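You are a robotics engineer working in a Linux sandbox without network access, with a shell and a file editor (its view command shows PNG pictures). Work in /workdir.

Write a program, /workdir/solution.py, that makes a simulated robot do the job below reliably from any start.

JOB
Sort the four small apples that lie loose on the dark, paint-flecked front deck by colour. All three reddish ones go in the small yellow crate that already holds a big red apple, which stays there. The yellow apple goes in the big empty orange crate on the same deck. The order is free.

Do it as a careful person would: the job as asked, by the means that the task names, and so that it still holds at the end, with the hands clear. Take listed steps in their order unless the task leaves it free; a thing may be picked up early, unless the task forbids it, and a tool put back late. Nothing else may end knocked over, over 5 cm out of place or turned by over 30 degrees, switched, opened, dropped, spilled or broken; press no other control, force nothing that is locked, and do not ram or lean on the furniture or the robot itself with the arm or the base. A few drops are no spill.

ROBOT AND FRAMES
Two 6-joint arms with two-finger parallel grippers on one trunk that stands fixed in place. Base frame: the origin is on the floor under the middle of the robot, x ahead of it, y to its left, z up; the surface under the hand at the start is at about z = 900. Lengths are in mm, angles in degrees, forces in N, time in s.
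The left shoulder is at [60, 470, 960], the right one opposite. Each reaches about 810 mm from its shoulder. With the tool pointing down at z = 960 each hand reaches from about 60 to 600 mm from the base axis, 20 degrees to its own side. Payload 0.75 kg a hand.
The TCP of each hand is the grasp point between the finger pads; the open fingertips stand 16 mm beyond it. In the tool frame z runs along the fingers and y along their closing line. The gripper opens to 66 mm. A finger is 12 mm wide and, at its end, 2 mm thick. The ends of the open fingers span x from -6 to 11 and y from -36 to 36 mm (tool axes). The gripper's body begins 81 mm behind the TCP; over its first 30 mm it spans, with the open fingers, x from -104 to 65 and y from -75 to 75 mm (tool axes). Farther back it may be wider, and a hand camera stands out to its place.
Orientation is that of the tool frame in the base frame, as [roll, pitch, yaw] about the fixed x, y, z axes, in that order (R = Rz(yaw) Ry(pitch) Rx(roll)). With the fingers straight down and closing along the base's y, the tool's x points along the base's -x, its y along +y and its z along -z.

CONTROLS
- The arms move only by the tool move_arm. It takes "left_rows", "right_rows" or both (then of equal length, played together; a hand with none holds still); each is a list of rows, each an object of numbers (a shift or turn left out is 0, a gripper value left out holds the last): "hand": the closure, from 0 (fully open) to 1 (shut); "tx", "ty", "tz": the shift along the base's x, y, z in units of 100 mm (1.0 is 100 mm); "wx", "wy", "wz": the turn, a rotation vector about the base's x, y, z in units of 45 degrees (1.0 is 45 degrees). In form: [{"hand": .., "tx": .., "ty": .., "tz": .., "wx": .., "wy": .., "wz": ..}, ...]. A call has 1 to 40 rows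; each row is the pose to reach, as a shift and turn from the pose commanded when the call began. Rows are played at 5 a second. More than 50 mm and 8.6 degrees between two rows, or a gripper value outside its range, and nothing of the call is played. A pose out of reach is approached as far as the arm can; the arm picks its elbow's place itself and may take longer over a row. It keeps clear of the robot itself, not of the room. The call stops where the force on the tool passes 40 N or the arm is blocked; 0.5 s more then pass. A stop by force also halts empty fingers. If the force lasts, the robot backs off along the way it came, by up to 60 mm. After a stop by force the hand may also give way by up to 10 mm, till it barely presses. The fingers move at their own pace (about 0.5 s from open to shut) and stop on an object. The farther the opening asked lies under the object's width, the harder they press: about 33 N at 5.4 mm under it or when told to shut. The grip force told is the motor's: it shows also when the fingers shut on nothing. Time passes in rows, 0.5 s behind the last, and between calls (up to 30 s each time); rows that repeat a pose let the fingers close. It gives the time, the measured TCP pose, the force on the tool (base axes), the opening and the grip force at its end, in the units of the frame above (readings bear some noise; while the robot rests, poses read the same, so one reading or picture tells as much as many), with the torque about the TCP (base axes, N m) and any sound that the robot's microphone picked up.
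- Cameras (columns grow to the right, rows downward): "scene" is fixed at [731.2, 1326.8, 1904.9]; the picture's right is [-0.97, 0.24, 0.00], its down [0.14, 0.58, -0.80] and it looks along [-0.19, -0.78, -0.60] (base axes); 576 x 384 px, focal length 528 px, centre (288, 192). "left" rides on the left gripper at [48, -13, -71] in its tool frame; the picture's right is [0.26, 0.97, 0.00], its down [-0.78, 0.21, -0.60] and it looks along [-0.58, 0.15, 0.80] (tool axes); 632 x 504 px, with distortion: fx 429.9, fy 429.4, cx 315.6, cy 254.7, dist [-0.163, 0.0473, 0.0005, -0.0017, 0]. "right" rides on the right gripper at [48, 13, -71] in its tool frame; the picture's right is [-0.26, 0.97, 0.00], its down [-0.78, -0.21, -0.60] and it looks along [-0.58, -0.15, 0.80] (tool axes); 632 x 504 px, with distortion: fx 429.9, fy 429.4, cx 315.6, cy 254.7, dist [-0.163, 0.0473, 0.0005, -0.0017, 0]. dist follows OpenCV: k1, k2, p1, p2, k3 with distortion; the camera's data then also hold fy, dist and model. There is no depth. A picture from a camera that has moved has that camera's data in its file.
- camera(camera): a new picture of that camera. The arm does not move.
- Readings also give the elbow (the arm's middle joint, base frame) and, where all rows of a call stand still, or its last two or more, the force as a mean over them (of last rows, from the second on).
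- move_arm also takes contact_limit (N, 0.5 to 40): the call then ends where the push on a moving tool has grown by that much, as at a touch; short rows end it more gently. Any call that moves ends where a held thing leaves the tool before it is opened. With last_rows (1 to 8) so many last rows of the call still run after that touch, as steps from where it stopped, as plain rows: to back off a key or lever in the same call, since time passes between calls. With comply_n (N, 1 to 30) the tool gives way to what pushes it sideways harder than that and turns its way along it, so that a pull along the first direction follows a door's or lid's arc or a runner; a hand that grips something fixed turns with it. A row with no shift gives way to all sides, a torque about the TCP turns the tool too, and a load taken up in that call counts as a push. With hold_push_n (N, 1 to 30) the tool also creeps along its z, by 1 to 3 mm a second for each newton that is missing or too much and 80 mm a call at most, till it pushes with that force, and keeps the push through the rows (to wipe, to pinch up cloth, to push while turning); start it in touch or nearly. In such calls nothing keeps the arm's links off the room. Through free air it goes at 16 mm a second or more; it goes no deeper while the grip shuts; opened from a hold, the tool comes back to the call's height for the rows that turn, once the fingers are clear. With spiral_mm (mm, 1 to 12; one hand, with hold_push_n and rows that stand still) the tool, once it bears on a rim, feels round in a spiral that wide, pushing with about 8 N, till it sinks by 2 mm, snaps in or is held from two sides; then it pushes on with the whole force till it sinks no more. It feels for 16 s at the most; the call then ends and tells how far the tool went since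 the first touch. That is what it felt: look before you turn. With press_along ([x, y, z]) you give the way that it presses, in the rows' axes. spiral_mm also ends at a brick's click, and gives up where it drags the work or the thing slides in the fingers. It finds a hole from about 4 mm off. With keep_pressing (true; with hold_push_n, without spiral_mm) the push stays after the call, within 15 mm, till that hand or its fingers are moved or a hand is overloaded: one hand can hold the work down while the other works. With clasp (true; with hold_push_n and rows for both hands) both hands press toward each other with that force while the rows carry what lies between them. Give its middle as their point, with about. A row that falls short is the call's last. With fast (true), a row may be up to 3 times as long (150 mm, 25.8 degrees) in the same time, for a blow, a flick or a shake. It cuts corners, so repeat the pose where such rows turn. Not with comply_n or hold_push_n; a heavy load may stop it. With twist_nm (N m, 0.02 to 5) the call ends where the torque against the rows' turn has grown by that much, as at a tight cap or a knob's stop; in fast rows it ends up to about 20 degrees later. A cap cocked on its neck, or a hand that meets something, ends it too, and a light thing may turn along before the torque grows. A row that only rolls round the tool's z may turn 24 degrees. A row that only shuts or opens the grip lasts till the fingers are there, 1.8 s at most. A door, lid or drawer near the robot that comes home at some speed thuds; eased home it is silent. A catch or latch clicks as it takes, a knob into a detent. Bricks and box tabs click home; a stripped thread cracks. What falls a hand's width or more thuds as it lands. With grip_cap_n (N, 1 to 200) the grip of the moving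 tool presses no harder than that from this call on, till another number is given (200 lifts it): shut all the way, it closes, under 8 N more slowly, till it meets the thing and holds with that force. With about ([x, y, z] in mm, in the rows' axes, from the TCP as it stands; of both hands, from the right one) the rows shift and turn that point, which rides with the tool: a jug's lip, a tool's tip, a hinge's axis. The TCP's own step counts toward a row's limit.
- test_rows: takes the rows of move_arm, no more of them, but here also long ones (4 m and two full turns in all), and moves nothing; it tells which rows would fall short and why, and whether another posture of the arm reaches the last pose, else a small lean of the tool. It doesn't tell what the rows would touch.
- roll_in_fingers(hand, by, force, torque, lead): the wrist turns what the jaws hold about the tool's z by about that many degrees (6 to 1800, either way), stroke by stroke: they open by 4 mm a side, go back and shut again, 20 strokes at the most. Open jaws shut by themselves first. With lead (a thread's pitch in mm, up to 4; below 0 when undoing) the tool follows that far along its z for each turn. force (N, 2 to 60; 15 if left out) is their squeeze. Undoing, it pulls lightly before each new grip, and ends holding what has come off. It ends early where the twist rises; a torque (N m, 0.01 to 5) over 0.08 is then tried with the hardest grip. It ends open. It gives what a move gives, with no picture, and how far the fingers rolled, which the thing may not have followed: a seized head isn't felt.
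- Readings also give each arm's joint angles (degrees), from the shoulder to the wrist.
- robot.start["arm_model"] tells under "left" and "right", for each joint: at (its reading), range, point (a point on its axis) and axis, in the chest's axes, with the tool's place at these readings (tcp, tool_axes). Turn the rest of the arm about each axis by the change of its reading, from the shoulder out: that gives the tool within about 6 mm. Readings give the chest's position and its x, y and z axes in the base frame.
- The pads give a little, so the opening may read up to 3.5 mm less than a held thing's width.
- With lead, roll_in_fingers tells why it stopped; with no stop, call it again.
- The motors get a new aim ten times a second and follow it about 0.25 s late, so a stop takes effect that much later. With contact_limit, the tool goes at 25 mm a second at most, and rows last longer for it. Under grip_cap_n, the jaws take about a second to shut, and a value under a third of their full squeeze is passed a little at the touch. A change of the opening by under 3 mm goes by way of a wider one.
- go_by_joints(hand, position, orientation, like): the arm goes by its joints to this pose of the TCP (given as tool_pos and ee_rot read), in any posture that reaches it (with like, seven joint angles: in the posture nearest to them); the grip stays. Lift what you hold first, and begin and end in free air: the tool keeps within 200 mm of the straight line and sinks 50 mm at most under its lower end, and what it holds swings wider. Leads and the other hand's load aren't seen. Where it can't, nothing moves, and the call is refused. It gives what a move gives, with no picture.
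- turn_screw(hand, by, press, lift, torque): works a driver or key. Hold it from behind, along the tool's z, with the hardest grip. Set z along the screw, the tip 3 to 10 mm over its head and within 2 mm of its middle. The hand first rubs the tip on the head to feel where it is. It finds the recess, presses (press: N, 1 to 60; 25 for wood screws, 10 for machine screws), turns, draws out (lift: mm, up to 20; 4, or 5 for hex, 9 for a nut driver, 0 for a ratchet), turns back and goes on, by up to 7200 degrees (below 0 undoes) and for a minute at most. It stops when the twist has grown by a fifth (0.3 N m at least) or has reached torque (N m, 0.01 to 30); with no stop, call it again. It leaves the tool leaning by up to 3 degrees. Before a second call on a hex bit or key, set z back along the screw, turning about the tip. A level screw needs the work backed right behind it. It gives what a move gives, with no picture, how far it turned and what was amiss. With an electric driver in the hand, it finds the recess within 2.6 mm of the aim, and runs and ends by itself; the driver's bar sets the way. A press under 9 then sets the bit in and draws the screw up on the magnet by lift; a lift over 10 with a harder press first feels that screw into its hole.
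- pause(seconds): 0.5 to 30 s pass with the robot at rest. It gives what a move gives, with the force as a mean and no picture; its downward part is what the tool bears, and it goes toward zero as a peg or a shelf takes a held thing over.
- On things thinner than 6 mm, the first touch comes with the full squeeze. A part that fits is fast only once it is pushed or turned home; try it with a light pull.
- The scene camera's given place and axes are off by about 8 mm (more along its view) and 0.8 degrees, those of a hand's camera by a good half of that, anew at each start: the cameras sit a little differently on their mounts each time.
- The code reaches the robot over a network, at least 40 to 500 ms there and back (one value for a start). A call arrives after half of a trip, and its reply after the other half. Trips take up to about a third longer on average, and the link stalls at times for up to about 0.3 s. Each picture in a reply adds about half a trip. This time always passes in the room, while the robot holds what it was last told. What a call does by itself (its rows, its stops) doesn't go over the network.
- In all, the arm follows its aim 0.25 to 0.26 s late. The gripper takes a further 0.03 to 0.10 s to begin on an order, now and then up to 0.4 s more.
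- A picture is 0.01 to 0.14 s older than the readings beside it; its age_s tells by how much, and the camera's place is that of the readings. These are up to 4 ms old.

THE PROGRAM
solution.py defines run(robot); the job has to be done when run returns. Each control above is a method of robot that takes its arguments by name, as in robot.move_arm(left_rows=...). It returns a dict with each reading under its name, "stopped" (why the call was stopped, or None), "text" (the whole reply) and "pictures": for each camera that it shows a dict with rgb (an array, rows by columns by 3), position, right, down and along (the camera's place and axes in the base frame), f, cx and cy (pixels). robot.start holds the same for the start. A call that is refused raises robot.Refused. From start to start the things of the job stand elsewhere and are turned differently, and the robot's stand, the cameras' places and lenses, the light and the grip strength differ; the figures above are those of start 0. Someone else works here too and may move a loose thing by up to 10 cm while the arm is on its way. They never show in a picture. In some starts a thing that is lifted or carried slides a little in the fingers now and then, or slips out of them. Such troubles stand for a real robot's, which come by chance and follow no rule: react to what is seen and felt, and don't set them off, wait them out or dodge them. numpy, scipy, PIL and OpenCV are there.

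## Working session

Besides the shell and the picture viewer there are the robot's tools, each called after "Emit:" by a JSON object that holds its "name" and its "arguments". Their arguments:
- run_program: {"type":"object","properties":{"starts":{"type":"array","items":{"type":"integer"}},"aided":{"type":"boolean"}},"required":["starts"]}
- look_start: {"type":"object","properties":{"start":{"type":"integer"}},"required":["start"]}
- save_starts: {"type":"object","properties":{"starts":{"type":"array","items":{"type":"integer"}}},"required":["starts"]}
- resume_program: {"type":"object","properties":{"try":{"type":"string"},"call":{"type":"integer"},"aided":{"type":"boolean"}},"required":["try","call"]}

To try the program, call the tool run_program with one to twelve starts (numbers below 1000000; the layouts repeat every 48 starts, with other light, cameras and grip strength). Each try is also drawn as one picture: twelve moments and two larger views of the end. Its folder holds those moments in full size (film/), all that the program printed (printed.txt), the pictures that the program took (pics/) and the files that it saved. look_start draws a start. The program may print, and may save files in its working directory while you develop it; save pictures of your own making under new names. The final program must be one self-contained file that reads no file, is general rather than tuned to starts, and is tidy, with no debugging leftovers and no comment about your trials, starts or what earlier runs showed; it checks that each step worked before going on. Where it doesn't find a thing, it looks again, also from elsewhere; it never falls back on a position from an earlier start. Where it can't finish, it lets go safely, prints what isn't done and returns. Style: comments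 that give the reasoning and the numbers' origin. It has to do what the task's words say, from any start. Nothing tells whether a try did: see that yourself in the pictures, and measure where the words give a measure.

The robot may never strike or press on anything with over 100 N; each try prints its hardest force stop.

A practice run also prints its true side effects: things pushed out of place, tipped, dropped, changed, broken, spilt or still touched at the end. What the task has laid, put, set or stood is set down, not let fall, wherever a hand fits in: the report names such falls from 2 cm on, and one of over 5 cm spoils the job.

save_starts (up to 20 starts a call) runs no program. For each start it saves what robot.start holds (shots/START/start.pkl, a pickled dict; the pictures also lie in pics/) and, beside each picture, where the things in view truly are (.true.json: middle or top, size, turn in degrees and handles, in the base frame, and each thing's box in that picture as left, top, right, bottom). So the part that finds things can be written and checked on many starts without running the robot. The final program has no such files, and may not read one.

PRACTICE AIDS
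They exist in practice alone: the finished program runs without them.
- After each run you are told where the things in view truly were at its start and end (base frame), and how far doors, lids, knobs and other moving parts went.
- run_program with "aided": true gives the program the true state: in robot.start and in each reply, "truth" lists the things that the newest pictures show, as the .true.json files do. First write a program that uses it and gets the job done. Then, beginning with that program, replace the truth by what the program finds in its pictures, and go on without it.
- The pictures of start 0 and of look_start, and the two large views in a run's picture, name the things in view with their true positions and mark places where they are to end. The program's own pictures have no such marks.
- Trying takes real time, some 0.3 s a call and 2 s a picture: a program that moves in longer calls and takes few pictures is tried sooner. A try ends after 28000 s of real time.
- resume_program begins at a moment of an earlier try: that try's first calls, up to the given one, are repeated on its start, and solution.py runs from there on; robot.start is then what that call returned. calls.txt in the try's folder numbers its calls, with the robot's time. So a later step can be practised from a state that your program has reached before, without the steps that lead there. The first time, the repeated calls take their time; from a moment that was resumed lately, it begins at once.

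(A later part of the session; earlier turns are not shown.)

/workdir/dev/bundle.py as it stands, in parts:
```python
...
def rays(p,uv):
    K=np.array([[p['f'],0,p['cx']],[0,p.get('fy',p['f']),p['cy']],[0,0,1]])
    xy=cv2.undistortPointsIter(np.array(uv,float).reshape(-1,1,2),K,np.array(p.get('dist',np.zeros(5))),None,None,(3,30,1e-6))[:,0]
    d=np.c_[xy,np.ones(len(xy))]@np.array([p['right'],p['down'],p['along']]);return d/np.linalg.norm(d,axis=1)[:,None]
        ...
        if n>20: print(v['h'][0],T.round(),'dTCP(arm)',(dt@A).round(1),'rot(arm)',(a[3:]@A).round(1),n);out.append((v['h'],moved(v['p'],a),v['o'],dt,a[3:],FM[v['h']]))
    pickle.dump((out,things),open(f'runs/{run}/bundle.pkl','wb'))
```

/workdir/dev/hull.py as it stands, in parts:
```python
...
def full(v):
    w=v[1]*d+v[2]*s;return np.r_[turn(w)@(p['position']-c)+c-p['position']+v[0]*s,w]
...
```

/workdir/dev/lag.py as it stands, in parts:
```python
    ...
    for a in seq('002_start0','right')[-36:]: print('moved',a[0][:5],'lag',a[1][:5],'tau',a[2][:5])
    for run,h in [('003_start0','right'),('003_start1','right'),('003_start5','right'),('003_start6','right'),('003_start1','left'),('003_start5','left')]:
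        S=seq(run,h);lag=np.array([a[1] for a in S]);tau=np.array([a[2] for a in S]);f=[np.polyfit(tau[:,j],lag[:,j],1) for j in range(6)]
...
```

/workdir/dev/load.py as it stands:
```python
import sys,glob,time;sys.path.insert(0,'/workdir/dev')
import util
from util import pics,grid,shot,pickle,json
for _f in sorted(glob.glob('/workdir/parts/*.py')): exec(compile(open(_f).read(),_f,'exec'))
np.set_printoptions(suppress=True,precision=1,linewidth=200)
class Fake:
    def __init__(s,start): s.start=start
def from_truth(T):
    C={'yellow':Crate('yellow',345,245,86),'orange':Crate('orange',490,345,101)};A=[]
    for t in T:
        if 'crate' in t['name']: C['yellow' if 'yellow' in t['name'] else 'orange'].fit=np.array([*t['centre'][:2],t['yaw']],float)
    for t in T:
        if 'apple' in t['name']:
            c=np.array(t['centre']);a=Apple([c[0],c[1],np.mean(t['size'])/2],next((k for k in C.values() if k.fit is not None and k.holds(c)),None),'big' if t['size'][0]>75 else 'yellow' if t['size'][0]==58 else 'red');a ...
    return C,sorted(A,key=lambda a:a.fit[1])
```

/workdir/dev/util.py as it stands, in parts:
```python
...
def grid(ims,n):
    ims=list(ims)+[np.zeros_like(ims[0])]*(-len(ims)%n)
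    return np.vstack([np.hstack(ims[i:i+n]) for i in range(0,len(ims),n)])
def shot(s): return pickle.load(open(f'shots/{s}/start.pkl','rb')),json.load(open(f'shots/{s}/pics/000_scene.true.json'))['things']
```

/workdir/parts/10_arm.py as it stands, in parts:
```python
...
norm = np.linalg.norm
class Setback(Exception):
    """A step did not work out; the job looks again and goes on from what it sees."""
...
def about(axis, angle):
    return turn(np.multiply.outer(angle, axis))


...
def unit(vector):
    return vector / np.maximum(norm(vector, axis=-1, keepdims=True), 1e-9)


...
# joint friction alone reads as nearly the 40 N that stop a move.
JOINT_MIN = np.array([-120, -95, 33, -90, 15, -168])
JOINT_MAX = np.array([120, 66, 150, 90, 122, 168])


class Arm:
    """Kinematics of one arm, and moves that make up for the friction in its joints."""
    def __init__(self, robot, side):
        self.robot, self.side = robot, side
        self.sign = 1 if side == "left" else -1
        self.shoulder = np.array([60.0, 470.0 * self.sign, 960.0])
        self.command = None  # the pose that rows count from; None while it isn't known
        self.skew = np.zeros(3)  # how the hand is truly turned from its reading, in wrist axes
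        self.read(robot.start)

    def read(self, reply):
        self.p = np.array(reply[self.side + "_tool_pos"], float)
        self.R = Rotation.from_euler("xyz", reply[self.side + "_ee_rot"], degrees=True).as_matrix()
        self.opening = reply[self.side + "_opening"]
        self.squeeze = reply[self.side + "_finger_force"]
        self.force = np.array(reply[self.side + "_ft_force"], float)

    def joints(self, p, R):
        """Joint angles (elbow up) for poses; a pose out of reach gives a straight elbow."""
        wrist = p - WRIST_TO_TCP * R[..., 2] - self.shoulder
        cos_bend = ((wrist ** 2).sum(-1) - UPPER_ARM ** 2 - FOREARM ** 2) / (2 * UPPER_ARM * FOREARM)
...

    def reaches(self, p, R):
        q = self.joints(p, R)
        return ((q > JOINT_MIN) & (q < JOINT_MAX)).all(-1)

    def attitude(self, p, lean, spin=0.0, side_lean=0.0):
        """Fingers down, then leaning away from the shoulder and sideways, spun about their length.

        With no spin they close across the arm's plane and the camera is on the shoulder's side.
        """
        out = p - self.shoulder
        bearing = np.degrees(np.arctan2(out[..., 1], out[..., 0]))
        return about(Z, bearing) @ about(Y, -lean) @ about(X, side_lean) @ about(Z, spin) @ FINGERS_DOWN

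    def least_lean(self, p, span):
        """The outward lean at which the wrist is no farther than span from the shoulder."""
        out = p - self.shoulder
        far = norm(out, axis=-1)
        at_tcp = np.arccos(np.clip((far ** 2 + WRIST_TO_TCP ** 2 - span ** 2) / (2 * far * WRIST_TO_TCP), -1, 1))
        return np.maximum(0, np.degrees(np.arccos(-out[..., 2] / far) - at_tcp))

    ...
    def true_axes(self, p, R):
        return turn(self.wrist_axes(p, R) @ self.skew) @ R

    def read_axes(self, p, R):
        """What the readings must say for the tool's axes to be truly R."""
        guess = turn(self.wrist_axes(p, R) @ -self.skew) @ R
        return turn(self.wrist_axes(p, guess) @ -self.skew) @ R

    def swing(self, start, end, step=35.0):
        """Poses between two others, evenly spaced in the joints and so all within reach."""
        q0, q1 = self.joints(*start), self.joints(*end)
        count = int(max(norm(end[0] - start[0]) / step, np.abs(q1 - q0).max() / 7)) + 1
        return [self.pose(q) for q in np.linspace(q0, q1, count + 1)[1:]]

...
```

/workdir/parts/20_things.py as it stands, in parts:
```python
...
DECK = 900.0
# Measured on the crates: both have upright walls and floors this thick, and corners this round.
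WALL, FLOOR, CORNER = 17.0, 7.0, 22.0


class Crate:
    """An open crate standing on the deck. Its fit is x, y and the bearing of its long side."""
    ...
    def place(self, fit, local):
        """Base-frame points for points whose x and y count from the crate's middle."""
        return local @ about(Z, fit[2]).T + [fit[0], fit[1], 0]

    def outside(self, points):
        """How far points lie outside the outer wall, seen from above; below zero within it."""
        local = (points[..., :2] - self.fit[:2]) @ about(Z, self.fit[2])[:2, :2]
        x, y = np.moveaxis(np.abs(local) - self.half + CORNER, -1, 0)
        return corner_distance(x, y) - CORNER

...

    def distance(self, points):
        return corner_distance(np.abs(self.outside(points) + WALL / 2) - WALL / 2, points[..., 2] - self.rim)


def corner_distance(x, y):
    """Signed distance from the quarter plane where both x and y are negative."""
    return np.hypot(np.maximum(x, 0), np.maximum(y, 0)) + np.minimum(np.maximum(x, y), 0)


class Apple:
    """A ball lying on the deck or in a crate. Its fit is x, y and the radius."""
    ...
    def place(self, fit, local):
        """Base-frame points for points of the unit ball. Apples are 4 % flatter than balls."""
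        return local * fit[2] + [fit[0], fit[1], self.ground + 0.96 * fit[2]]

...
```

```bash
cd /workdir && cat > parts/40_plan.py <<'E'


# ---------------------------------------------------------------------------------------------
# Planning
# ---------------------------------------------------------------------------------------------

PAD = 3.0  # the pads' middle, in the tool's x
STANDOFF = 58.0  # with an apple's middle this far ahead, the fingertips are 8 mm clear of its top
MACHINE = 800.0  # the machine behind the crates overhangs the deck from a little beyond this x
UNFIT = 1000.0  # the cost of a pose that can't be used

# Lean beyond the least that reaches, side lean and spin.
ATTITUDES = [(-15, 40), (-40, 40), (-175, 175)]


def evolve(cost, bounds, niches):
    """Sample within the bounds, then vary the best of each niche; gives these, cheapest first."""
    random = np.random.default_rng(0)
    low, high = np.array(bounds, float).T
    samples = random.uniform(low, high, (3000 * len(low), len(low)))
    for spread in (0.1, 0.07, 0.05, 0.03, 0.02, 0.01, None):
        costs = cost(samples)
        order = np.argsort(costs)
        firsts = np.unique(samples[order] // niches, axis=0, return_index=True)[1]
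        best = order[np.sort(firsts)[:220]]
        if spread is None:
            return samples[best], costs[best]
        changes = random.normal(size=(25, len(best), len(low))) * spread * (high - low)
        changes[0] = 0
        changes *= random.random(changes.shape) < 0.6
        samples = np.clip(samples[best] + changes, low, high).reshape(-1, len(low))


def clearance(arm, p, R, things, ground):
    """The gripper's least distance from the things, the machine and what the apple lies on.

    The ground's height is known better than the things' places, so it is granted 6 mm.
    """
    points = arm.gripper_points(p, R)
    gaps = [points[..., 2] - ground + 6, MACHINE - points[..., 0]] + [t.distance(points) for t in things]
    return (np.min(gaps, axis=0) - arm.gripper[:, 3]).min(-1)


def tightness(gap):
    """A cost for coming close: none from 16 mm on, steep below the 6 mm that places may be off."""
    return (np.maximum(16 - gap, 0) / 5) ** 2 + np.maximum(6 - gap, 0) ** 2 + UNFIT * (gap < 0)


def strain(arm, p, R):
    """A cost for a stretched arm, whose friction reads as force, and for a wound-up wrist."""
    q = arm.joints(p, R)
    beyond = np.maximum(JOINT_MIN - q, q - JOINT_MAX).max(-1)
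    return ((np.maximum(60 - q[..., 2], 0) / 22) ** 3 + (q[..., 3] / 60) ** 2 + (q[..., 5] / 300) ** 2
            + (UNFIT + 100 * beyond) * (beyond > 0))


def angle(a, b):
    return np.degrees(np.arccos(np.clip((unit(a) * unit(b)).sum(-1), -1, 1)))


def tipping(up, other, snug):
    """A cost for setting an apple down at another tilt than it lay, both given as up in tool axes.

    Up to 15 degrees or so it rocks back, beyond that it rolls. One that fills the gripper must not
    roll about any axis but the closing line, or it jams between the open fingers.
    """
    return 4 * np.tanh((angle(up, other) / 22) ** 2) + snug * (np.degrees(up[..., 1] - other[..., 1]) / 7) ** 2


def grasp_clearance(arm, p, R, apple, things):
    """The clearance on the way to a grasp, which runs along the fingers."""
    ahead = arm.true_axes(p, R)[..., 2]
    near = [t for t in things if t is not apple and t.distance(apple.centre) < 220]
    return np.min([clearance(arm, p - back * ahead, R, near, apple.ground) for back in (0, 20, 40, STANDOFF)], axis=0)


def plan_grasp(arm, apple, things, depth, up=None, narrow=None):
    """The cheapest pose to grasp the apple in, with its cost.

    The apple's middle is to lie depth beyond the TCP. It will be set down with up, in tool axes,
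    pointing up. If narrow is given, the fingers are to close along that direction.
    """
    def poses(v):
        R = arm.attitude(apple.centre, arm.least_lean(apple.centre) + v[:, 0], v[:, 1], v[:, 2])
        axes = arm.true_axes(apple.centre, R)
        return apple.centre - axes @ [PAD, 0, depth], R, axes

    def cost(v):
        p, R, axes = poses(v)
        total = (np.maximum(strain(arm, p, R), strain(arm, p - STANDOFF * axes[:, :, 2], R))
                 + tightness(grasp_clearance(arm, p, R, apple, things) - 2) + (angle(axes[:, 2], -Z) / 35) ** 2)
        # Apples are up to 10 % wider slantwise than across, so the closing line is kept level.
        total += (np.degrees(axes[:, 2, 1]) / (20 if narrow is None else 4)) ** 2
        if narrow is not None:
            total += (np.degrees(axes[:, :, 1] @ np.cross(Z, narrow)) / 9) ** 2
        return total if up is None else total + tipping(axes[:, 2], up, narrow is not None)

    samples, costs = evolve(cost, ATTITUDES, [30, 40, 30])
    p, R, _ = poses(samples[:1])
    return (p[0], R[0]), costs[0]


def plan_release(arm, area, things, radius, more, in_hand=None, up=None):
    """The cheapest pose to let an apple go in, such that more apples can follow it.

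    The area gives bounds for two numbers and a function that makes ground points of them. Before
    the grasp, the apple's place in the hand and its upward direction there are still to be chosen.
    Gives the pose, the place in the hand and the cost.
    """
    bounds, ground_points = area
    snug = radius > SNUG
    ground = ground_points(np.zeros((1, 2)))[0, 2]
    middle = ground_points(np.mean(bounds, axis=1)[None])[0]
    things = [t for t in things if t.distance(middle) < 330]

    def poses(v):
        spot = ground_points(v[:, :2]) + FLAT * radius * Z
        R = arm.attitude(spot, arm.least_lean(spot) + v[:, 2], v[:, 3], v[:, 4])
        axes = arm.true_axes(spot, R)
        held = PAD * X + v[:, 5:6] * Z if in_hand is None else np.broadcast_to(in_hand, spot.shape)
        return spot + np.maximum(v[:, 6:], 0) * Z - np.einsum("nij,nj->ni", axes, held), R, axes, spot, held

    def room_cost(v):
        p, R, _, spot, held = poses(v)
        gap = np.min([clearance(arm, p, R, things, ground)] + [t.distance(spot) - radius for t in things], axis=0)
        # Where the hand doesn't fit in all the way, it may stop a little short of the ground.
        short = np.maximum(v[:, 6], 0)
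        return strain(arm, p, R) + tightness(gap) + (held[:, 2] / 7) ** 2 + short / 2 + (np.maximum(short - 10, 0) / 2) ** 2

    def tilt_cost(v):
        upward = poses(v)[2][:, 2]
        if up is not None:
            return tipping(upward, up, snug)
        return (angle(upward, -Z) / 35) ** 2 + (np.degrees(upward[:, 1]) / (7 if snug else 20)) ** 2

    samples, own = evolve(lambda v: room_cost(v) + tilt_cost(v), [*bounds, *ATTITUDES, (-1, 7), (-30, 30)],
                          [15, 15, 1000, 1000, 120, 1000, 1000])
    p, R, _, spot, held = poses(samples)
    total = own
    if more:
        # after[i, j]: what release j costs on top once an apple lies at spot i.
        to_hand = (norm(arm.gripper_points(p, R) - spot[:, None, None], axis=-1) - arm.gripper[:, 3]).min(-1)
        after = np.minimum(tightness(np.minimum(to_hand, norm(spot - spot[:, None], axis=-1) - radius) - radius), 200)
        second = room_cost(samples) + after
        total = own + (second if more == 1 else second + (second[:, None] + after).min(-1)).min(-1)
    best = total.argmin()
    return (p[best], R[best]), held[best], own[best]


def plan_look(arm, point, distance, level, slant):
    """A pose above the level from which the hand's camera sees the point from about that distance.

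    It looks down on it as steeply as it can; slant is the angle off the vertical that still does.
    """
    def poses(v):
        bearing_to = point + np.cross(Z, unit(point - arm.shoulder)) * v[:, 3:4]
        R = arm.attitude(bearing_to, v[:, 0], v[:, 1], v[:, 2])
        axes = arm.true_axes(bearing_to, R)
        # The point is to show in the picture's upper middle, which the fingers leave free.
        ray = axes @ (unit(np.array([0, -0.22, 1])) @ arm.lens_axes)
        return point - distance * v[:, 4:] * ray - axes @ arm.lens, R, ray

    def cost(v):
        p, R, ray = poses(v)
        return (strain(arm, p, R) + tightness(clearance(arm, p, R, [], level - 10))
                + (angle(ray, -Z) / slant) ** 2 + ((v[:, 4] - 1) / 0.15) ** 2)

    samples, costs = evolve(cost, [(-30, 80), *ATTITUDES[1:], (-1, 1), (0.7, 2)], [30, 40, 60, 10, 10])
    if costs[0] >= UNFIT:
        raise Setback(f"the {arm.side} hand can't look there")
    p, R, _ = poses(samples[:1])
    return p[0], R[0]
E
python - <<'E'
s=open('/workdir/parts/10_arm.py').read()
a=s.index('    def read_axes');b=s.index('    def swing')
s=s[:a]+'''    def gripper_points(self, p, R):
        return p[..., None, :] + self.gripper[:, :3] @ np.swapaxes(self.true_axes(p, R), -1, -2)

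'''+s[b:]
s=s.replace('''def attitude(self, p, lean, spin=0.0, side_lean=0.0):''','''def attitude(self, p, lean, side_lean, spin):''')
s=s.replace('''    def least_lean(self, p, span):
        """The outward lean at which the wrist is no farther than span from the shoulder."""''','''    def least_lean(self, p, span=585.0):
        """The outward lean at which the wrist is no farther than span from the shoulder."""''')
a=s.index('    def reaches');b=s.index('    def attitude')
s=s[:a]+s[b:]
s=s.replace('''JOINT_MAX = np.array([120, 66, 150, 90, 122, 168])
''','''JOINT_MAX = np.array([120, 66, 150, 90, 122, 171])
# The open gripper as rows of balls (first, last, count; a ball is x, y, z and radius in the tool
# frame), from the given spans and from pictures of it. One half is listed, the other mirrors it.
HALF_GRIPPER = np.vstack([np.linspace(*row) for row in [
    ((7, 34, 15, 2), (27, 59, -45, 2), 7), ((-1, 34, 15, 2), (-24, 59, -50, 2), 7),  # a finger's outer edges
    ((17, 38, -15, 2), (27, 42, -45, 2), 4), ((-14, 38, -18, 2), (-24, 42, -50, 2), 4),  # its inner edges
    ((-14, 54, -62, 8), (14, 54, -62, 8), 3),  # its carriage
    ((-16, 73, -77, 3), (16, 73, -77, 3), 3), ((-24, 71, -95, 6), (14, 71, -95, 6), 3),  # the rail's end
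    ((-103, 21, -104, 5), (-58, 21, -121, 5), 4), ((-32, 8, -90, 9), (-32, 8, -110, 9), 2),  # the bracket
    ((25, 6, -86, 7), (38, 6, -86, 7), 2), ((-8, 2, -128, 34), (0, 2, -170, 40), 2)]])  # camera stalk, motors
''').replace('15, -168]','15, -171]')
s=s.replace('''        self.read(robot.start)

''','''        self.read(robot.start)
        picture = robot.start["pictures"][side]
        self.given_lens = (picture["position"] - self.p) @ self.R
        self.given_axes = np.array([picture["right"], picture["down"], picture["along"]]) @ self.R
        self.mount(self.given_lens, self.given_axes)

    def mount(self, lens, axes):
        """Set the camera's place and axes in the tool frame. Its housing lies behind the lens."""
        self.lens, self.lens_axes = lens, axes
        self.gripper = np.vstack([HALF_GRIPPER, HALF_GRIPPER * [1, -1, 1, 1], np.r_[lens - 12.5 * axes[2], 13]])

''')
open('/workdir/parts/10_arm.py','w').write(s)
s=open('/workdir/parts/20_things.py').read()
s=s.replace('''WALL, FLOOR, CORNER = 17.0, 7.0, 22.0
''','''WALL, FLOOR, CORNER = 17.0, 7.0, 22.0
FLAT = 0.96  # an apple's height over its width
SNUG = 31.7  # from this radius on, an apple goes between the open fingers only where it is narrowest
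''').replace(' Apples are 4 % flatter than balls.','').replace('0.96 * fit[2]','FLAT * fit[2]')
s=s.replace('''    def distance(self, points):
        return corner_distance(np.abs''','''    def floor(self):
        """Where an apple's middle may go: bounds in the crate's axes, and the points that they mean."""
        x, y = self.half - WALL - 30
        return [(-x, x), (-y, y)], lambda v: self.place(self.fit, np.c_[v, np.full(len(v), DECK + FLOOR)])

    def distance(self, points):
        return corner_distance(np.abs''')
open('/workdir/parts/20_things.py','w').write(s)
E
sed -i 's|firsts = np.unique(samples\[order\] // niches|firsts = np.unique((samples[order] - low) // niches|' parts/40_plan.py
cat > dev/plantest.py <<'E'
exec(open('/workdir/dev/load.py').read())
for s in map(int,sys.argv[1:]):
    d,T=shot(s);C,A=from_truth(T);arms={h:Arm(Fake(d),h) for h in('left','right')};print('start',s,C['yellow'].fit,C['orange'].fit)
    todo=[a for a in A if a.colour=='yellow']+sorted([a for a in A if a.colour=='red'],key=lambda a:a.radius)
    for a,more in zip(todo,(0,2,1,0)):
        t0=time.time();arm=arms['left' if a.colour=='yellow' else 'right'];cr=C['orange' if a.colour=='yellow' else 'yellow'];A.remove(a);th=[*C.values()]+A
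        (p,R),held,c=plan_release(arm,cr.floor(),th,a.radius,more);t1=time.time()
        n=about(Z,a.t['yaw']+60)[:,0] if a.radius>SNUG else None
        (g,G),cg=plan_grasp(arm,a,th,held[2],R[2],n);t2=time.time()
        (p,R),held,c=plan_release(arm,cr.floor(),th,a.radius,more,held,G[2])
        spot=p+R@held;q=arm.joints(p,R)
        print('  r%.0f grasp c%.1f gap %.0f lean %.0f el %.0f spin %.0f off %s| place c%.1f gap %.0f/%.0f lean %.0f el %.0f spin %.0f elbow %.0f depth %.0f short %.0f tip %.0f'%(a.radius*2,cg,grasp_clearance(arm,g,G,a,th),angle(G[2],-Z),57*G[2,1],arm.joints(g,G)[5],'' if n is None else '%.0f'%(57*np.cross(n,G[:,1])[2]),c,clearance(arm,p,R,th,907),min(t.distance(spot) for t in th)-a.radius,angle(R[2],-Z),57*R[2,1],q[5],q[2],held[2],spot[2]-907-FLAT*a.radius,angle(R[2],G[2])),((spot[:2]-cr.fit[:2])@about(Z,cr.fit[2])[:2,:2]).round(),'%.1f %.1f'%(t1-t0,t2-t1))
        A.append(Apple([*spot[:2],a.radius],cr))
E
export OMP_NUM_THREADS=1; (python dev/plantest.py 0 1 2 4 6 > /tmp/a.txt & python dev/plantest.py 9 11 13 15 19 > /tmp/b.txt; wait); cat /tmp/a.txt /tmp/b.txt
```

```text
start 0 [ 685. -170.   90.] [557. 407. -53.]
  r58 grasp c3.7 gap 16 lean 19 el -0 spin 162 off | place c0.0 gap 16/35 lean 18 el -0 spin -28 elbow 99 depth -0 short -0 tip 0 [-126.  -91.] 1.0 1.7
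  r60 grasp c0.6 gap 18 lean 20 el 3 spin 150 off | place c1.0 gap 13/29 lean 20 el 2 spin -155 elbow 46 depth 3 short -0 tip 1 [-83.  46.] 2.2 1.4
  r61 grasp c2.6 gap 19 lean 40 el -2 spin -3 off | place c1.5 gap 15/34 lean 52 el -2 spin 20 elbow 46 depth 1 short -0 tip 12 [  1. -31.] 1.8 1.1
  r66 grasp c1.2 gap 23 lean 24 el -2 spin -95 off 1| place c3.0 gap 10/11 lean 27 el -6 spin -149 elbow 40 depth 4 short -0 tip 5 [ 5. 43.] 1.5 0.8
start 1 [ 729. -170.   90.] [ 646.  463. -179.]
  r58 grasp c3.7 gap 16 lean 18 el -0 spin -170 off | place c0.0 gap 16/31 lean 18 el 0 spin 28 elbow 80 depth 0 short 0 tip 1 [168.  -9.] 0.6 1.1
  r60 grasp c2.8 gap 17 lean 45 el 1 spin 57 off | place c16.5 gap 8/66 lean 61 el 10 spin 2 elbow 35 depth -0 short 14 tip 18 [40. -9.] 1.7 0.9
  r61 grasp c3.8 gap 15 lean 40 el 11 spin 13 off | place c7.9 gap 10/9 lean 53 el 31 spin 56 elbow 42 depth 3 short 4 tip 23 [-30. -16.] 1.7 0.9
  r66 grasp c1.0 gap 24 lean 27 el -0 spin -106 off 1| place c4.0 gap 10/15 lean 28 el 1 spin -156 elbow 34 depth 5 short -0 tip 1 [-85.  41.] 1.2 0.9
start 2 [ 610. -170.   90.] [635. 339. 173.]
  r58 grasp c0.5 gap 16 lean 5 el 0 spin -3 off | place c0.0 gap 16/61 lean 5 el 0 spin 0 elbow 69 depth -0 short 0 tip 0 [ 71. -66.] 0.6 1.1
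  r60 grasp c0.1 gap 17 lean 5 el -2 spin 5 off | place c0.1 gap 15/18 lean 3 el -1 spin 24 elbow 54 depth 1 short -0 tip 2 [-70.  58.] 1.6 0.9
  r61 grasp c0.3 gap 18 lean 19 el -1 spin -3 off | place c0.2 gap 16/23 lean 21 el -2 spin -24 elbow 49 depth 1 short -0 tip 2 [-0. 13.] 1.4 1.0
  r66 grasp c0.9 gap 22 lean 23 el -1 spin -84 off -1| place c1.5 gap 14/24 lean 23 el -3 spin -137 elbow 40 depth 2 short -0 tip 2 [82. 43.] 1.5 1.3
start 4 [ 722. -198.   55.] [663. 356.  71.]
  r58 grasp c3.5 gap 16 lean 20 el 0 spin -5 off | place c0.0 gap 16/85 lean 20 el 0 spin 2 elbow 70 depth -0 short -0 tip 0 [-36.  42.] 0.9 1.8
  r60 grasp c4.0 gap 18 lean 0 el 0 spin -19 off | place c8.7 gap 8/54 lean 60 el 23 spin -7 elbow 39 depth 7 short -0 tip 59 [57. 22.] 2.2 1.1
  r61 grasp c2.8 gap 16 lean 38 el -11 spin -16 off | place c3.6 gap 10/12 lean 43 el -21 spin -42 elbow 37 depth 4 short -0 tip 10 [ -8. -10.] 2.1 1.1
  r66 grasp c0.9 gap 23 lean 24 el -0 spin 135 off -1| place c3.3 gap 10/11 lean 28 el -1 spin -125 elbow 38 depth 3 short -0 tip 5 [-75.  29.] 2.0 0.8
start 6 [ 729. -227.   71.] [480. 249. -10.]
  r58 grasp c5.6 gap 17 lean 36 el 1 spin -20 off | place c0.0 gap 17/73 lean 36 el 1 spin 2 elbow 116 depth -0 short -0 tip 0 [-39. -54.] 0.8 1.7
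  r60 grasp c2.6 gap 18 lean 41 el 1 spin -43 off | place c1.3 gap 14/36 lean 48 el 4 spin 19 elbow 41 depth -0 short -0 tip 7 [ -2. -13.] 2.0 1.2
  r61 grasp c3.7 gap 16 lean 17 el -12 spin -38 off | place c8.2 gap 6/11 lean 35 el -29 spin -152 elbow 39 depth 5 short -0 tip 20 [10. 57.] 2.2 1.1
  r66 grasp c0.6 gap 21 lean 20 el -1 spin 64 off 2| place c1.5 gap 13/22 lean 24 el -2 spin -136 elbow 43 depth 3 short -0 tip 4 [-79.  42.] 1.9 1.1
start 9 [683. -96.  33.] [ 624.  473. -100.]
  r58 grasp c0.1 gap 17 lean 0 el -0 spin -3 off | place c0.0 gap 17/45 lean 0 el 0 spin -0 elbow 65 depth 0 short -0 tip 0 [-85. -81.] 0.9 1.4
  r60 grasp c3.8 gap 18 lean 47 el -7 spin -36 off | place c3.8 gap 15/73 lean 62 el -6 spin 1 elbow 36 depth 5 short -0 tip 15 [40. -2.] 2.2 1.1
  r61 grasp c1.6 gap 20 lean 40 el -1 spin -2 off | place c1.3 gap 13/23 lean 44 el -2 spin -39 elbow 42 depth 2 short -0 tip 4 [-30.  42.] 2.0 1.2
  r66 grasp c1.3 gap 16 lean 20 el 1 spin -52 off 2| place c9.3 gap 8/8 lean 25 el 4 spin -2 elbow 52 depth 7 short 9 tip 6 [-101.   41.] 1.7 1.1
start 11 [ 692. -120.   90.] [664. 383.   0.]
  r58 grasp c0.9 gap 16 lean 8 el -0 spin -4 off | place c0.0 gap 16/73 lean 8 el 0 spin -1 elbow 81 depth -0 short -0 tip 0 [-126.  -26.] 0.9 1.4
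  r60 grasp c2.8 gap 18 lean 45 el 2 spin 65 off | place c6.3 gap 10/69 lean 56 el 13 spin -4 elbow 34 depth 1 short 2 tip 15 [41. -7.] 1.6 1.1
  r61 grasp c4.0 gap 18 lean 0 el -0 spin 0 off | place c7.4 gap 7/8 lean 50 el 24 spin 50 elbow 49 depth 0 short -0 tip 50 [-36.  -8.] 1.6 0.8
  r66 grasp c1.1 gap 17 lean 27 el 1 spin 89 off 1| place c4.0 gap 8/8 lean 30 el 4 spin -147 elbow 45 depth 4 short -0 tip 3 [-86.  43.] 1.5 1.2
start 13 [ 675. -106.   56.] [634. 393. 169.]
  r58 grasp c0.1 gap 17 lean 0 el -0 spin -3 off | place c0.0 gap 17/91 lean 0 el 0 spin -1 elbow 78 depth -0 short 0 tip 0 [108. -27.] 1.2 1.5
  r60 grasp c3.8 gap 18 lean 51 el -6 spin 88 off | place c2.6 gap 15/68 lean 61 el -6 spin -59 elbow 38 depth 2 short -0 tip 10 [40.  8.] 2.1 1.1
  r61 grasp c3.1 gap 15 lean 29 el -13 spin -23 off | place c3.8 gap 10/12 lean 35 el -23 spin -53 elbow 40 depth 5 short -0 tip 11 [-35.  -1.] 2.1 1.3
  r66 grasp c2.8 gap 20 lean 21 el -3 spin 156 off -1| place c9.0 gap 9/18 lean 18 el -3 spin 146 elbow 43 depth 2 short 12 tip 3 [-103.   43.] 1.7 1.0
start 15 [ 710. -120.   90.] [518. 360.   2.]
  r58 grasp c1.4 gap 15 lean 7 el -2 spin -145 off | place c0.0 gap 16/123 lean 7 el -1 spin 3 elbow 83 depth 0 short -0 tip 1 [-42.  -3.] 1.2 1.6
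  r60 grasp c2.7 gap 17 lean 46 el -5 spin -32 off | place c6.3 gap 8/36 lean 54 el 9 spin -10 elbow 34 depth 1 short -0 tip 16 [-4. -9.] 2.2 1.5
  r61 grasp c4.0 gap 21 lean 2 el 0 spin 3 off | place c23.8 gap 5/11 lean 48 el 41 spin 15 elbow 34 depth 4 short 15 tip 47 [ 7. 60.] 2.2 1.3
  r66 grasp c0.9 gap 23 lean 25 el -0 spin 163 off 0| place c5.2 gap 7/23 lean 29 el 1 spin -149 elbow 37 depth 3 short -0 tip 4 [-88.  44.] 1.9 1.2
start 19 [634. -20.  49.] [518. 483. 170.]
  r58 grasp c0.1 gap 17 lean 0 el -0 spin -3 off | place c0.0 gap 17/116 lean 0 el 0 spin -0 elbow 96 depth 0 short 0 tip 0 [47. 10.] 1.0 1.5
  r60 grasp c3.8 gap 18 lean 48 el -7 spin -30 off | place c3.7 gap 13/59 lean 60 el -18 spin 5 elbow 37 depth 5 short -0 tip 15 [ 25. -17.] 2.2 1.2
  r61 grasp c1.4 gap 20 lean 37 el -6 spin -9 off | place c4.6 gap 10/19 lean 52 el -6 spin -66 elbow 46 depth 6 short -0 tip 14 [-20.  49.] 2.4 1.0
  r66 grasp c1.7 gap 21 lean 20 el -2 spin -92 off 1| place c4.9 gap 6/17 lean 20 el -2 spin 165 elbow 47 depth 2 short -0 tip 1 [-101.   42.] 1.5 1.0
```

```bash
cd /workdir && cat > dev/colour.py <<'E'
exec(open('/workdir/dev/load.py').read())
from bundle import rays
S={}
def add(k,im,m):
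    if m.sum()>10: S.setdefault(k,[]).append(im[m][np.random.randint(m.sum(),size=1500)])
def disc(p,c,r):
    H,W=p['rgb'].shape[:2];return (p['ray']@unit(c-p['position'])>np.cos(np.arcsin(r/norm(c-p['position'])))).reshape(H,W)
for run in('003_start0','003_start1','003_start5'):
    V,T=pickle.load(open(f'runs/{run}/bundle.pkl','rb'));C,A=from_truth(T)
    for h,p,o,dt,w,fm in V:
        H,W=p['rgb'].shape[:2];p['ray']=rays(p,np.stack(np.meshgrid(np.arange(W),np.arange(H)),-1));im=cv2.GaussianBlur(p['rgb'].astype('f4'),(0,0),.8)
        hit=lambda z:(p['position']+p['ray']*((z-p['position'][2])/np.minimum(p['ray'][:,2:],-1e-3))).reshape(H,W,3)
        inc={k:np.min([c.outside(hit(z)) for z in(903,930,960,c.rim)],0) for k,c in C.items()};anya=np.any([disc(p,a.centre,a.radius*1.2) for a in A],0);free=np.min([*inc.values()],0)>8
        for a in A: add('a%d'%a.t['size'][0],im,disc(p,a.centre,a.radius*.8)&(fm==0)&(free if a.crate is None else C['yellow'].outside(hit(986))<-22))
        for k in C: add(k,im,(inc[k]<-8)&(fm==0)&~anya)
        g=hit(900);add('deck',im,free&~anya&(fm==0)&(g[...,0]>400)&(g[...,0]<800)&(g[...,1]>-330)&(g[...,1]<500))
        add('off',im,free&~anya&(fm==0)&(g[...,1]<-500))
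for k,v in S.items():
    v=np.vstack(v);R,G,B=v.T;hue=np.degrees(np.arctan2(1.732*(G-B),2*R-G-B));q=[1,10,50,90,99]
    print('%7s'%k,'hue',np.percentile(hue,q).round(),'sat',np.percentile((R-B)/(R+1),q).round(2),'R',np.percentile(R,q).round(),'R-B',np.percentile(R-B,q).round())
ims=[]
for k,v in S.items():
    v=np.vstack(v);h=np.histogram2d(v[:,2]/v[:,0],v[:,1]/v[:,0],100,[[0,1],[0,1]])[0];im=cv2.resize(np.clip(np.log1p(h/len(v)*3e4)*45,0,255).astype('u1'),(400,400),interpolation=0);im[::40,::3]=120;im[::3,::40]=120;cv2.putText(im,k,(5,380),0,1,255);ims.append(im)
cv2.imwrite('g.png',grid(ims,3))
E
python dev/colour.py
```

```text
    a80 hue [-0.  1.  3. 11. 31.] sat [0.57 0.63 0.75 0.9  0.95] R [130. 170. 220. 253. 255.] R-B [113. 140. 161. 183. 208.]
    a61 hue [14. 16. 30. 46. 59.] sat [0.45 0.53 0.65 0.79 0.84] R [108. 208. 251. 255. 255.] R-B [ 83. 127. 156. 181. 197.]
    a66 hue [12. 16. 26. 36. 50.] sat [0.48 0.59 0.75 0.84 0.86] R [141. 199. 244. 255. 255.] R-B [106. 141. 174. 199. 213.]
    a60 hue [ 6.  9. 18. 39. 51.] sat [0.45 0.55 0.74 0.83 0.87] R [ 91. 154. 237. 255. 255.] R-B [ 68. 119. 160. 186. 200.]
 yellow hue [21. 28. 31. 44. 59.] sat [0.34 0.5  0.87 0.97 0.99] R [ 77. 138. 228. 255. 255.] R-B [ 35. 114. 165. 213. 237.]
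   deck hue [-113. -107.  -87.  -15.    9.] sat [-0.37 -0.28 -0.11  0.19  0.45] R [ 42.  55.  73.  98. 211.] R-B [-25. -19.  -8.  16.  45.]
    off hue [-165. -110.   71.   90.  149.] sat [-0.22 -0.09  0.34  0.59  0.73] R [ 31.  49. 111. 164. 221.] R-B [-24.  -9.  28.  61. 130.]
    a58 hue [31. 36. 48. 56. 60.] sat [0.34 0.46 0.61 0.69 0.74] R [156. 207. 244. 255. 255.] R-B [ 82. 112. 142. 164. 181.]
 orange hue [10. 13. 15. 17. 19.] sat [0.56 0.65 0.84 0.9  0.95] R [ 50.  77. 137. 228. 255.] R-B [ 42.  66. 114. 163. 192.]
```

View /workdir/g.png

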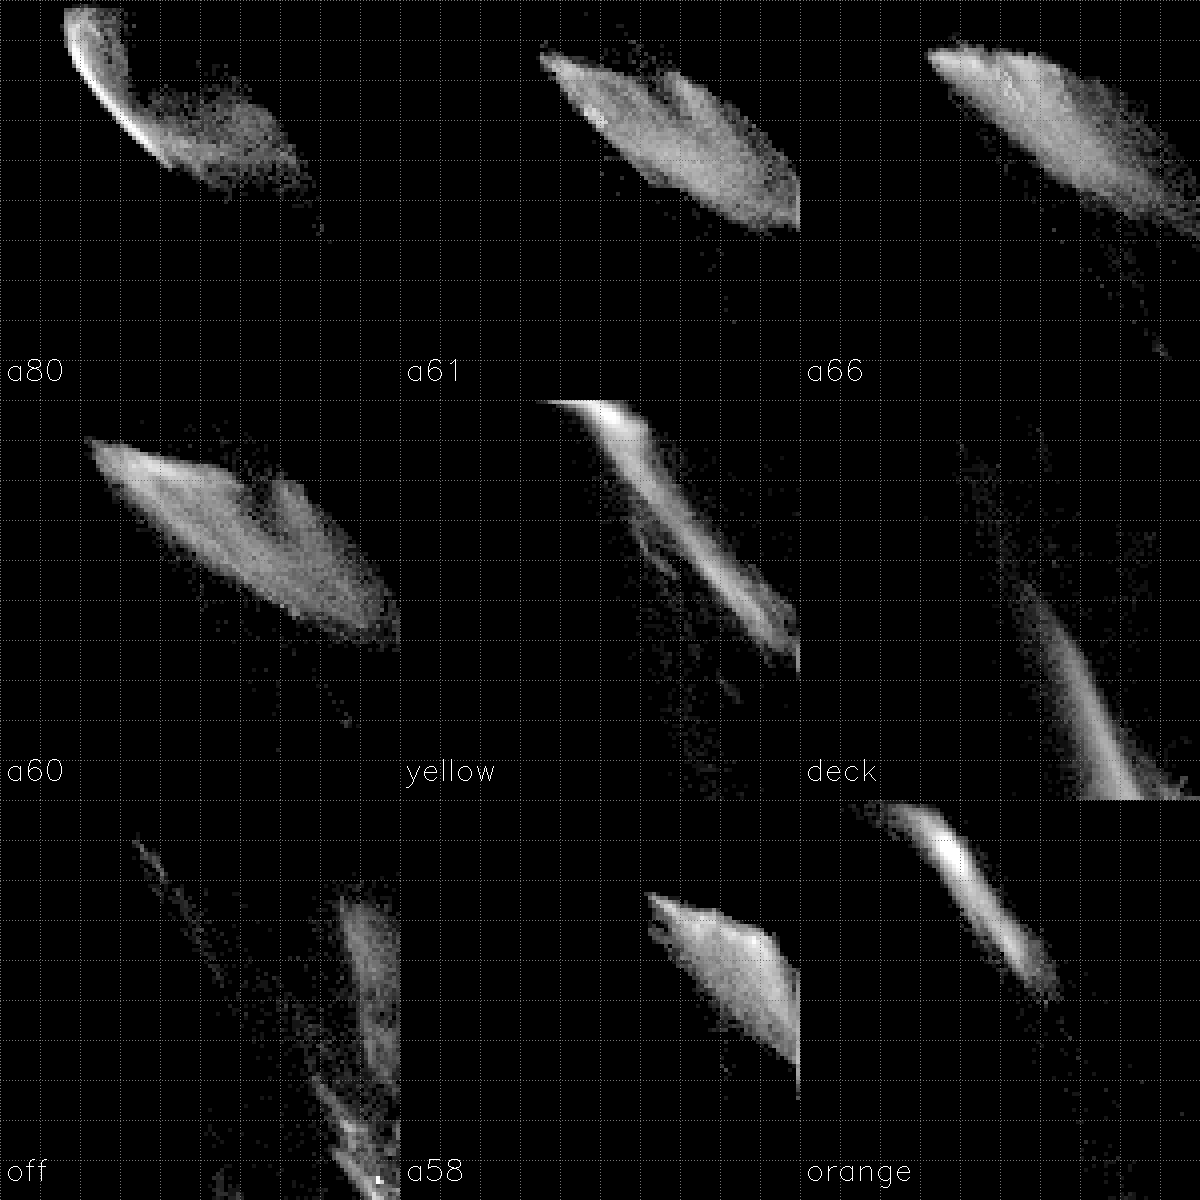

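```bash
cd /workdir && cat > /tmp/p.py <<'E'
exec(open('/workdir/dev/load.py').read())
for run in('003_start0','003_start1','003_start5'):
    V,T=pickle.load(open(f'runs/{run}/bundle.pkl','rb'))
    for H in('right','left'):
        o=[]
        for h,p,r,dt,w,fm in V:
            if h==H:
                d=np.array(r[h+'_tool_pos'])-[60,470 if h=='left' else -470,0];o.append(np.r_[norm(d[:2]),dt@about(Z,np.degrees(np.arctan2(d[1],d[0])))])
        o=np.array(sorted(map(list,o)));print(run,H);print(o.T.round(0).astype(int))
for s in range(20):
    d,T=shot(s);C,A=from_truth(T);p=d['pictures']['scene'];o=[]
    for cam in('scene','left','right'):
        im=cv2.GaussianBlur(d['pictures'][cam]['rgb'].astype('f4'),(0,0),.8);R,G,B=np.moveaxis(im,-1,0);t=((G-.7*B)/(R+1e-3))[(R-B>45)&(B<.68*R)&(G<.82*R)]
        o+=[np.percentile(x,[5,50,95]).round(2) if len(x)>2000 else '-' for x in(t[t<.37],t[t>.37])]
    print(s,*[x if isinstance(x,str) else (x*100).astype(int) for x in o])
E
python /tmp/p.py
```

```text
003_start0 right
[[373 403 444 448 473 492 506 507 545]
 [ -4  -5  -6  -4  -5  -5  -6  -4  -5]
 [  3   4   5   3   3   3   3   3   3]
 [  1   1   0   2   2   1   2   2   1]]
003_start0 left
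[[241 302 486 487 558 571]
 [ -3  -3  -5  -5  -5  -5]
 [ -3  -3  -2  -4  -1  -1]
 [  2   3   0  -1   0   0]]
003_start1 right
[[384 409 444 455 472 511 512 522 545]
 [ -2  -4  -5  -4  -6  -5  -4  -5  -4]
 [  1   3   4   1   2   1   1   1   1]
 [  0   1   0   1   2   1   1  -1   0]]
003_start1 left
[[364 503 503 575 582]
 [ -7  -5  -5  -6  -5]
 [ -3  -7  -7  -6  -6]
 [  0   3   3   4   3]]
003_start5 right
[[327 344 363 363 398 398 400 400 449 472 548]
 [ -6  -4  -6  -6  -6  -5  -6  -5  -7  -5  -5]
 [  2   0   0   1   1   0  -1   0   1  -1  -2]
 [  1   1   1   1   1   2   2   2   2   1   2]]
003_start5 left
[[240 354 460 460 544 549]
 [ -7  -6  -3  -3  -3  -3]
 [ -2  -3  -3  -4  -2  -3]
 [  5   5   3   3   2   3]]
0 [21 27 31] [40 47 52] [24 28 31] - [ 9 26 36] [41 48 51]
1 [17 26 34] [39 44 50] [21 28 31] - [10 25 35] [40 47 51]
2 [22 28 30] [40 48 52] [25 28 32] - [10 28 36] [40 48 53]
3 [17 27 31] [40 45 51] [24 28 31] - [ 9 25 36] [41 49 53]
4 [23 26 28] [40 47 53] [19 28 33] - [11 26 35] [40 47 53]
5 [23 26 31] [39 44 47] [26 28 32] - [ 9 24 36] [40 49 54]
6 [18 28 33] [40 46 52] [24 27 32] - [ 9 26 36] [41 48 51]
7 [24 27 28] [41 47 52] [24 28 31] - [10 26 36] [40 49 53]
8 [17 27 33] [40 45 51] [24 27 30] - [ 9 26 36] [41 52 56]
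9 [18 27 32] [40 46 52] [12 28 36] [37 43 57] [13 28 35] -
10 [17 26 33] [40 44 51] [18 28 34] [41 47 53] [10 24 35] [41 48 52]
11 [21 26 28] [40 45 50] [26 28 32] - [10 25 35] [41 48 52]
12 [14 28 33] [41 46 54] [24 27 30] - [ 9 24 36] [42 48 51]
13 [24 27 31] [41 50 56] [21 28 33] [39 47 53] [10 26 36] [40 51 56]
14 [23 26 28] [41 47 51] [24 26 28] - [ 9 26 36] [42 46 50]
15 [19 26 30] [39 46 52] [24 28 32] [41 48 53] [10 25 35] [40 48 51]
16 [25 28 31] [39 47 52] [25 28 33] - [11 28 35] [40 47 52]
17 [21 28 32] [40 47 51] [24 27 30] - [ 9 24 34] [39 50 56]
18 [18 27 33] [40 46 51] [22 28 32] - [10 25 35] [42 48 52]
19 [18 28 32] [40 46 52] [19 28 33] [40 49 53] [11 27 34] -
```

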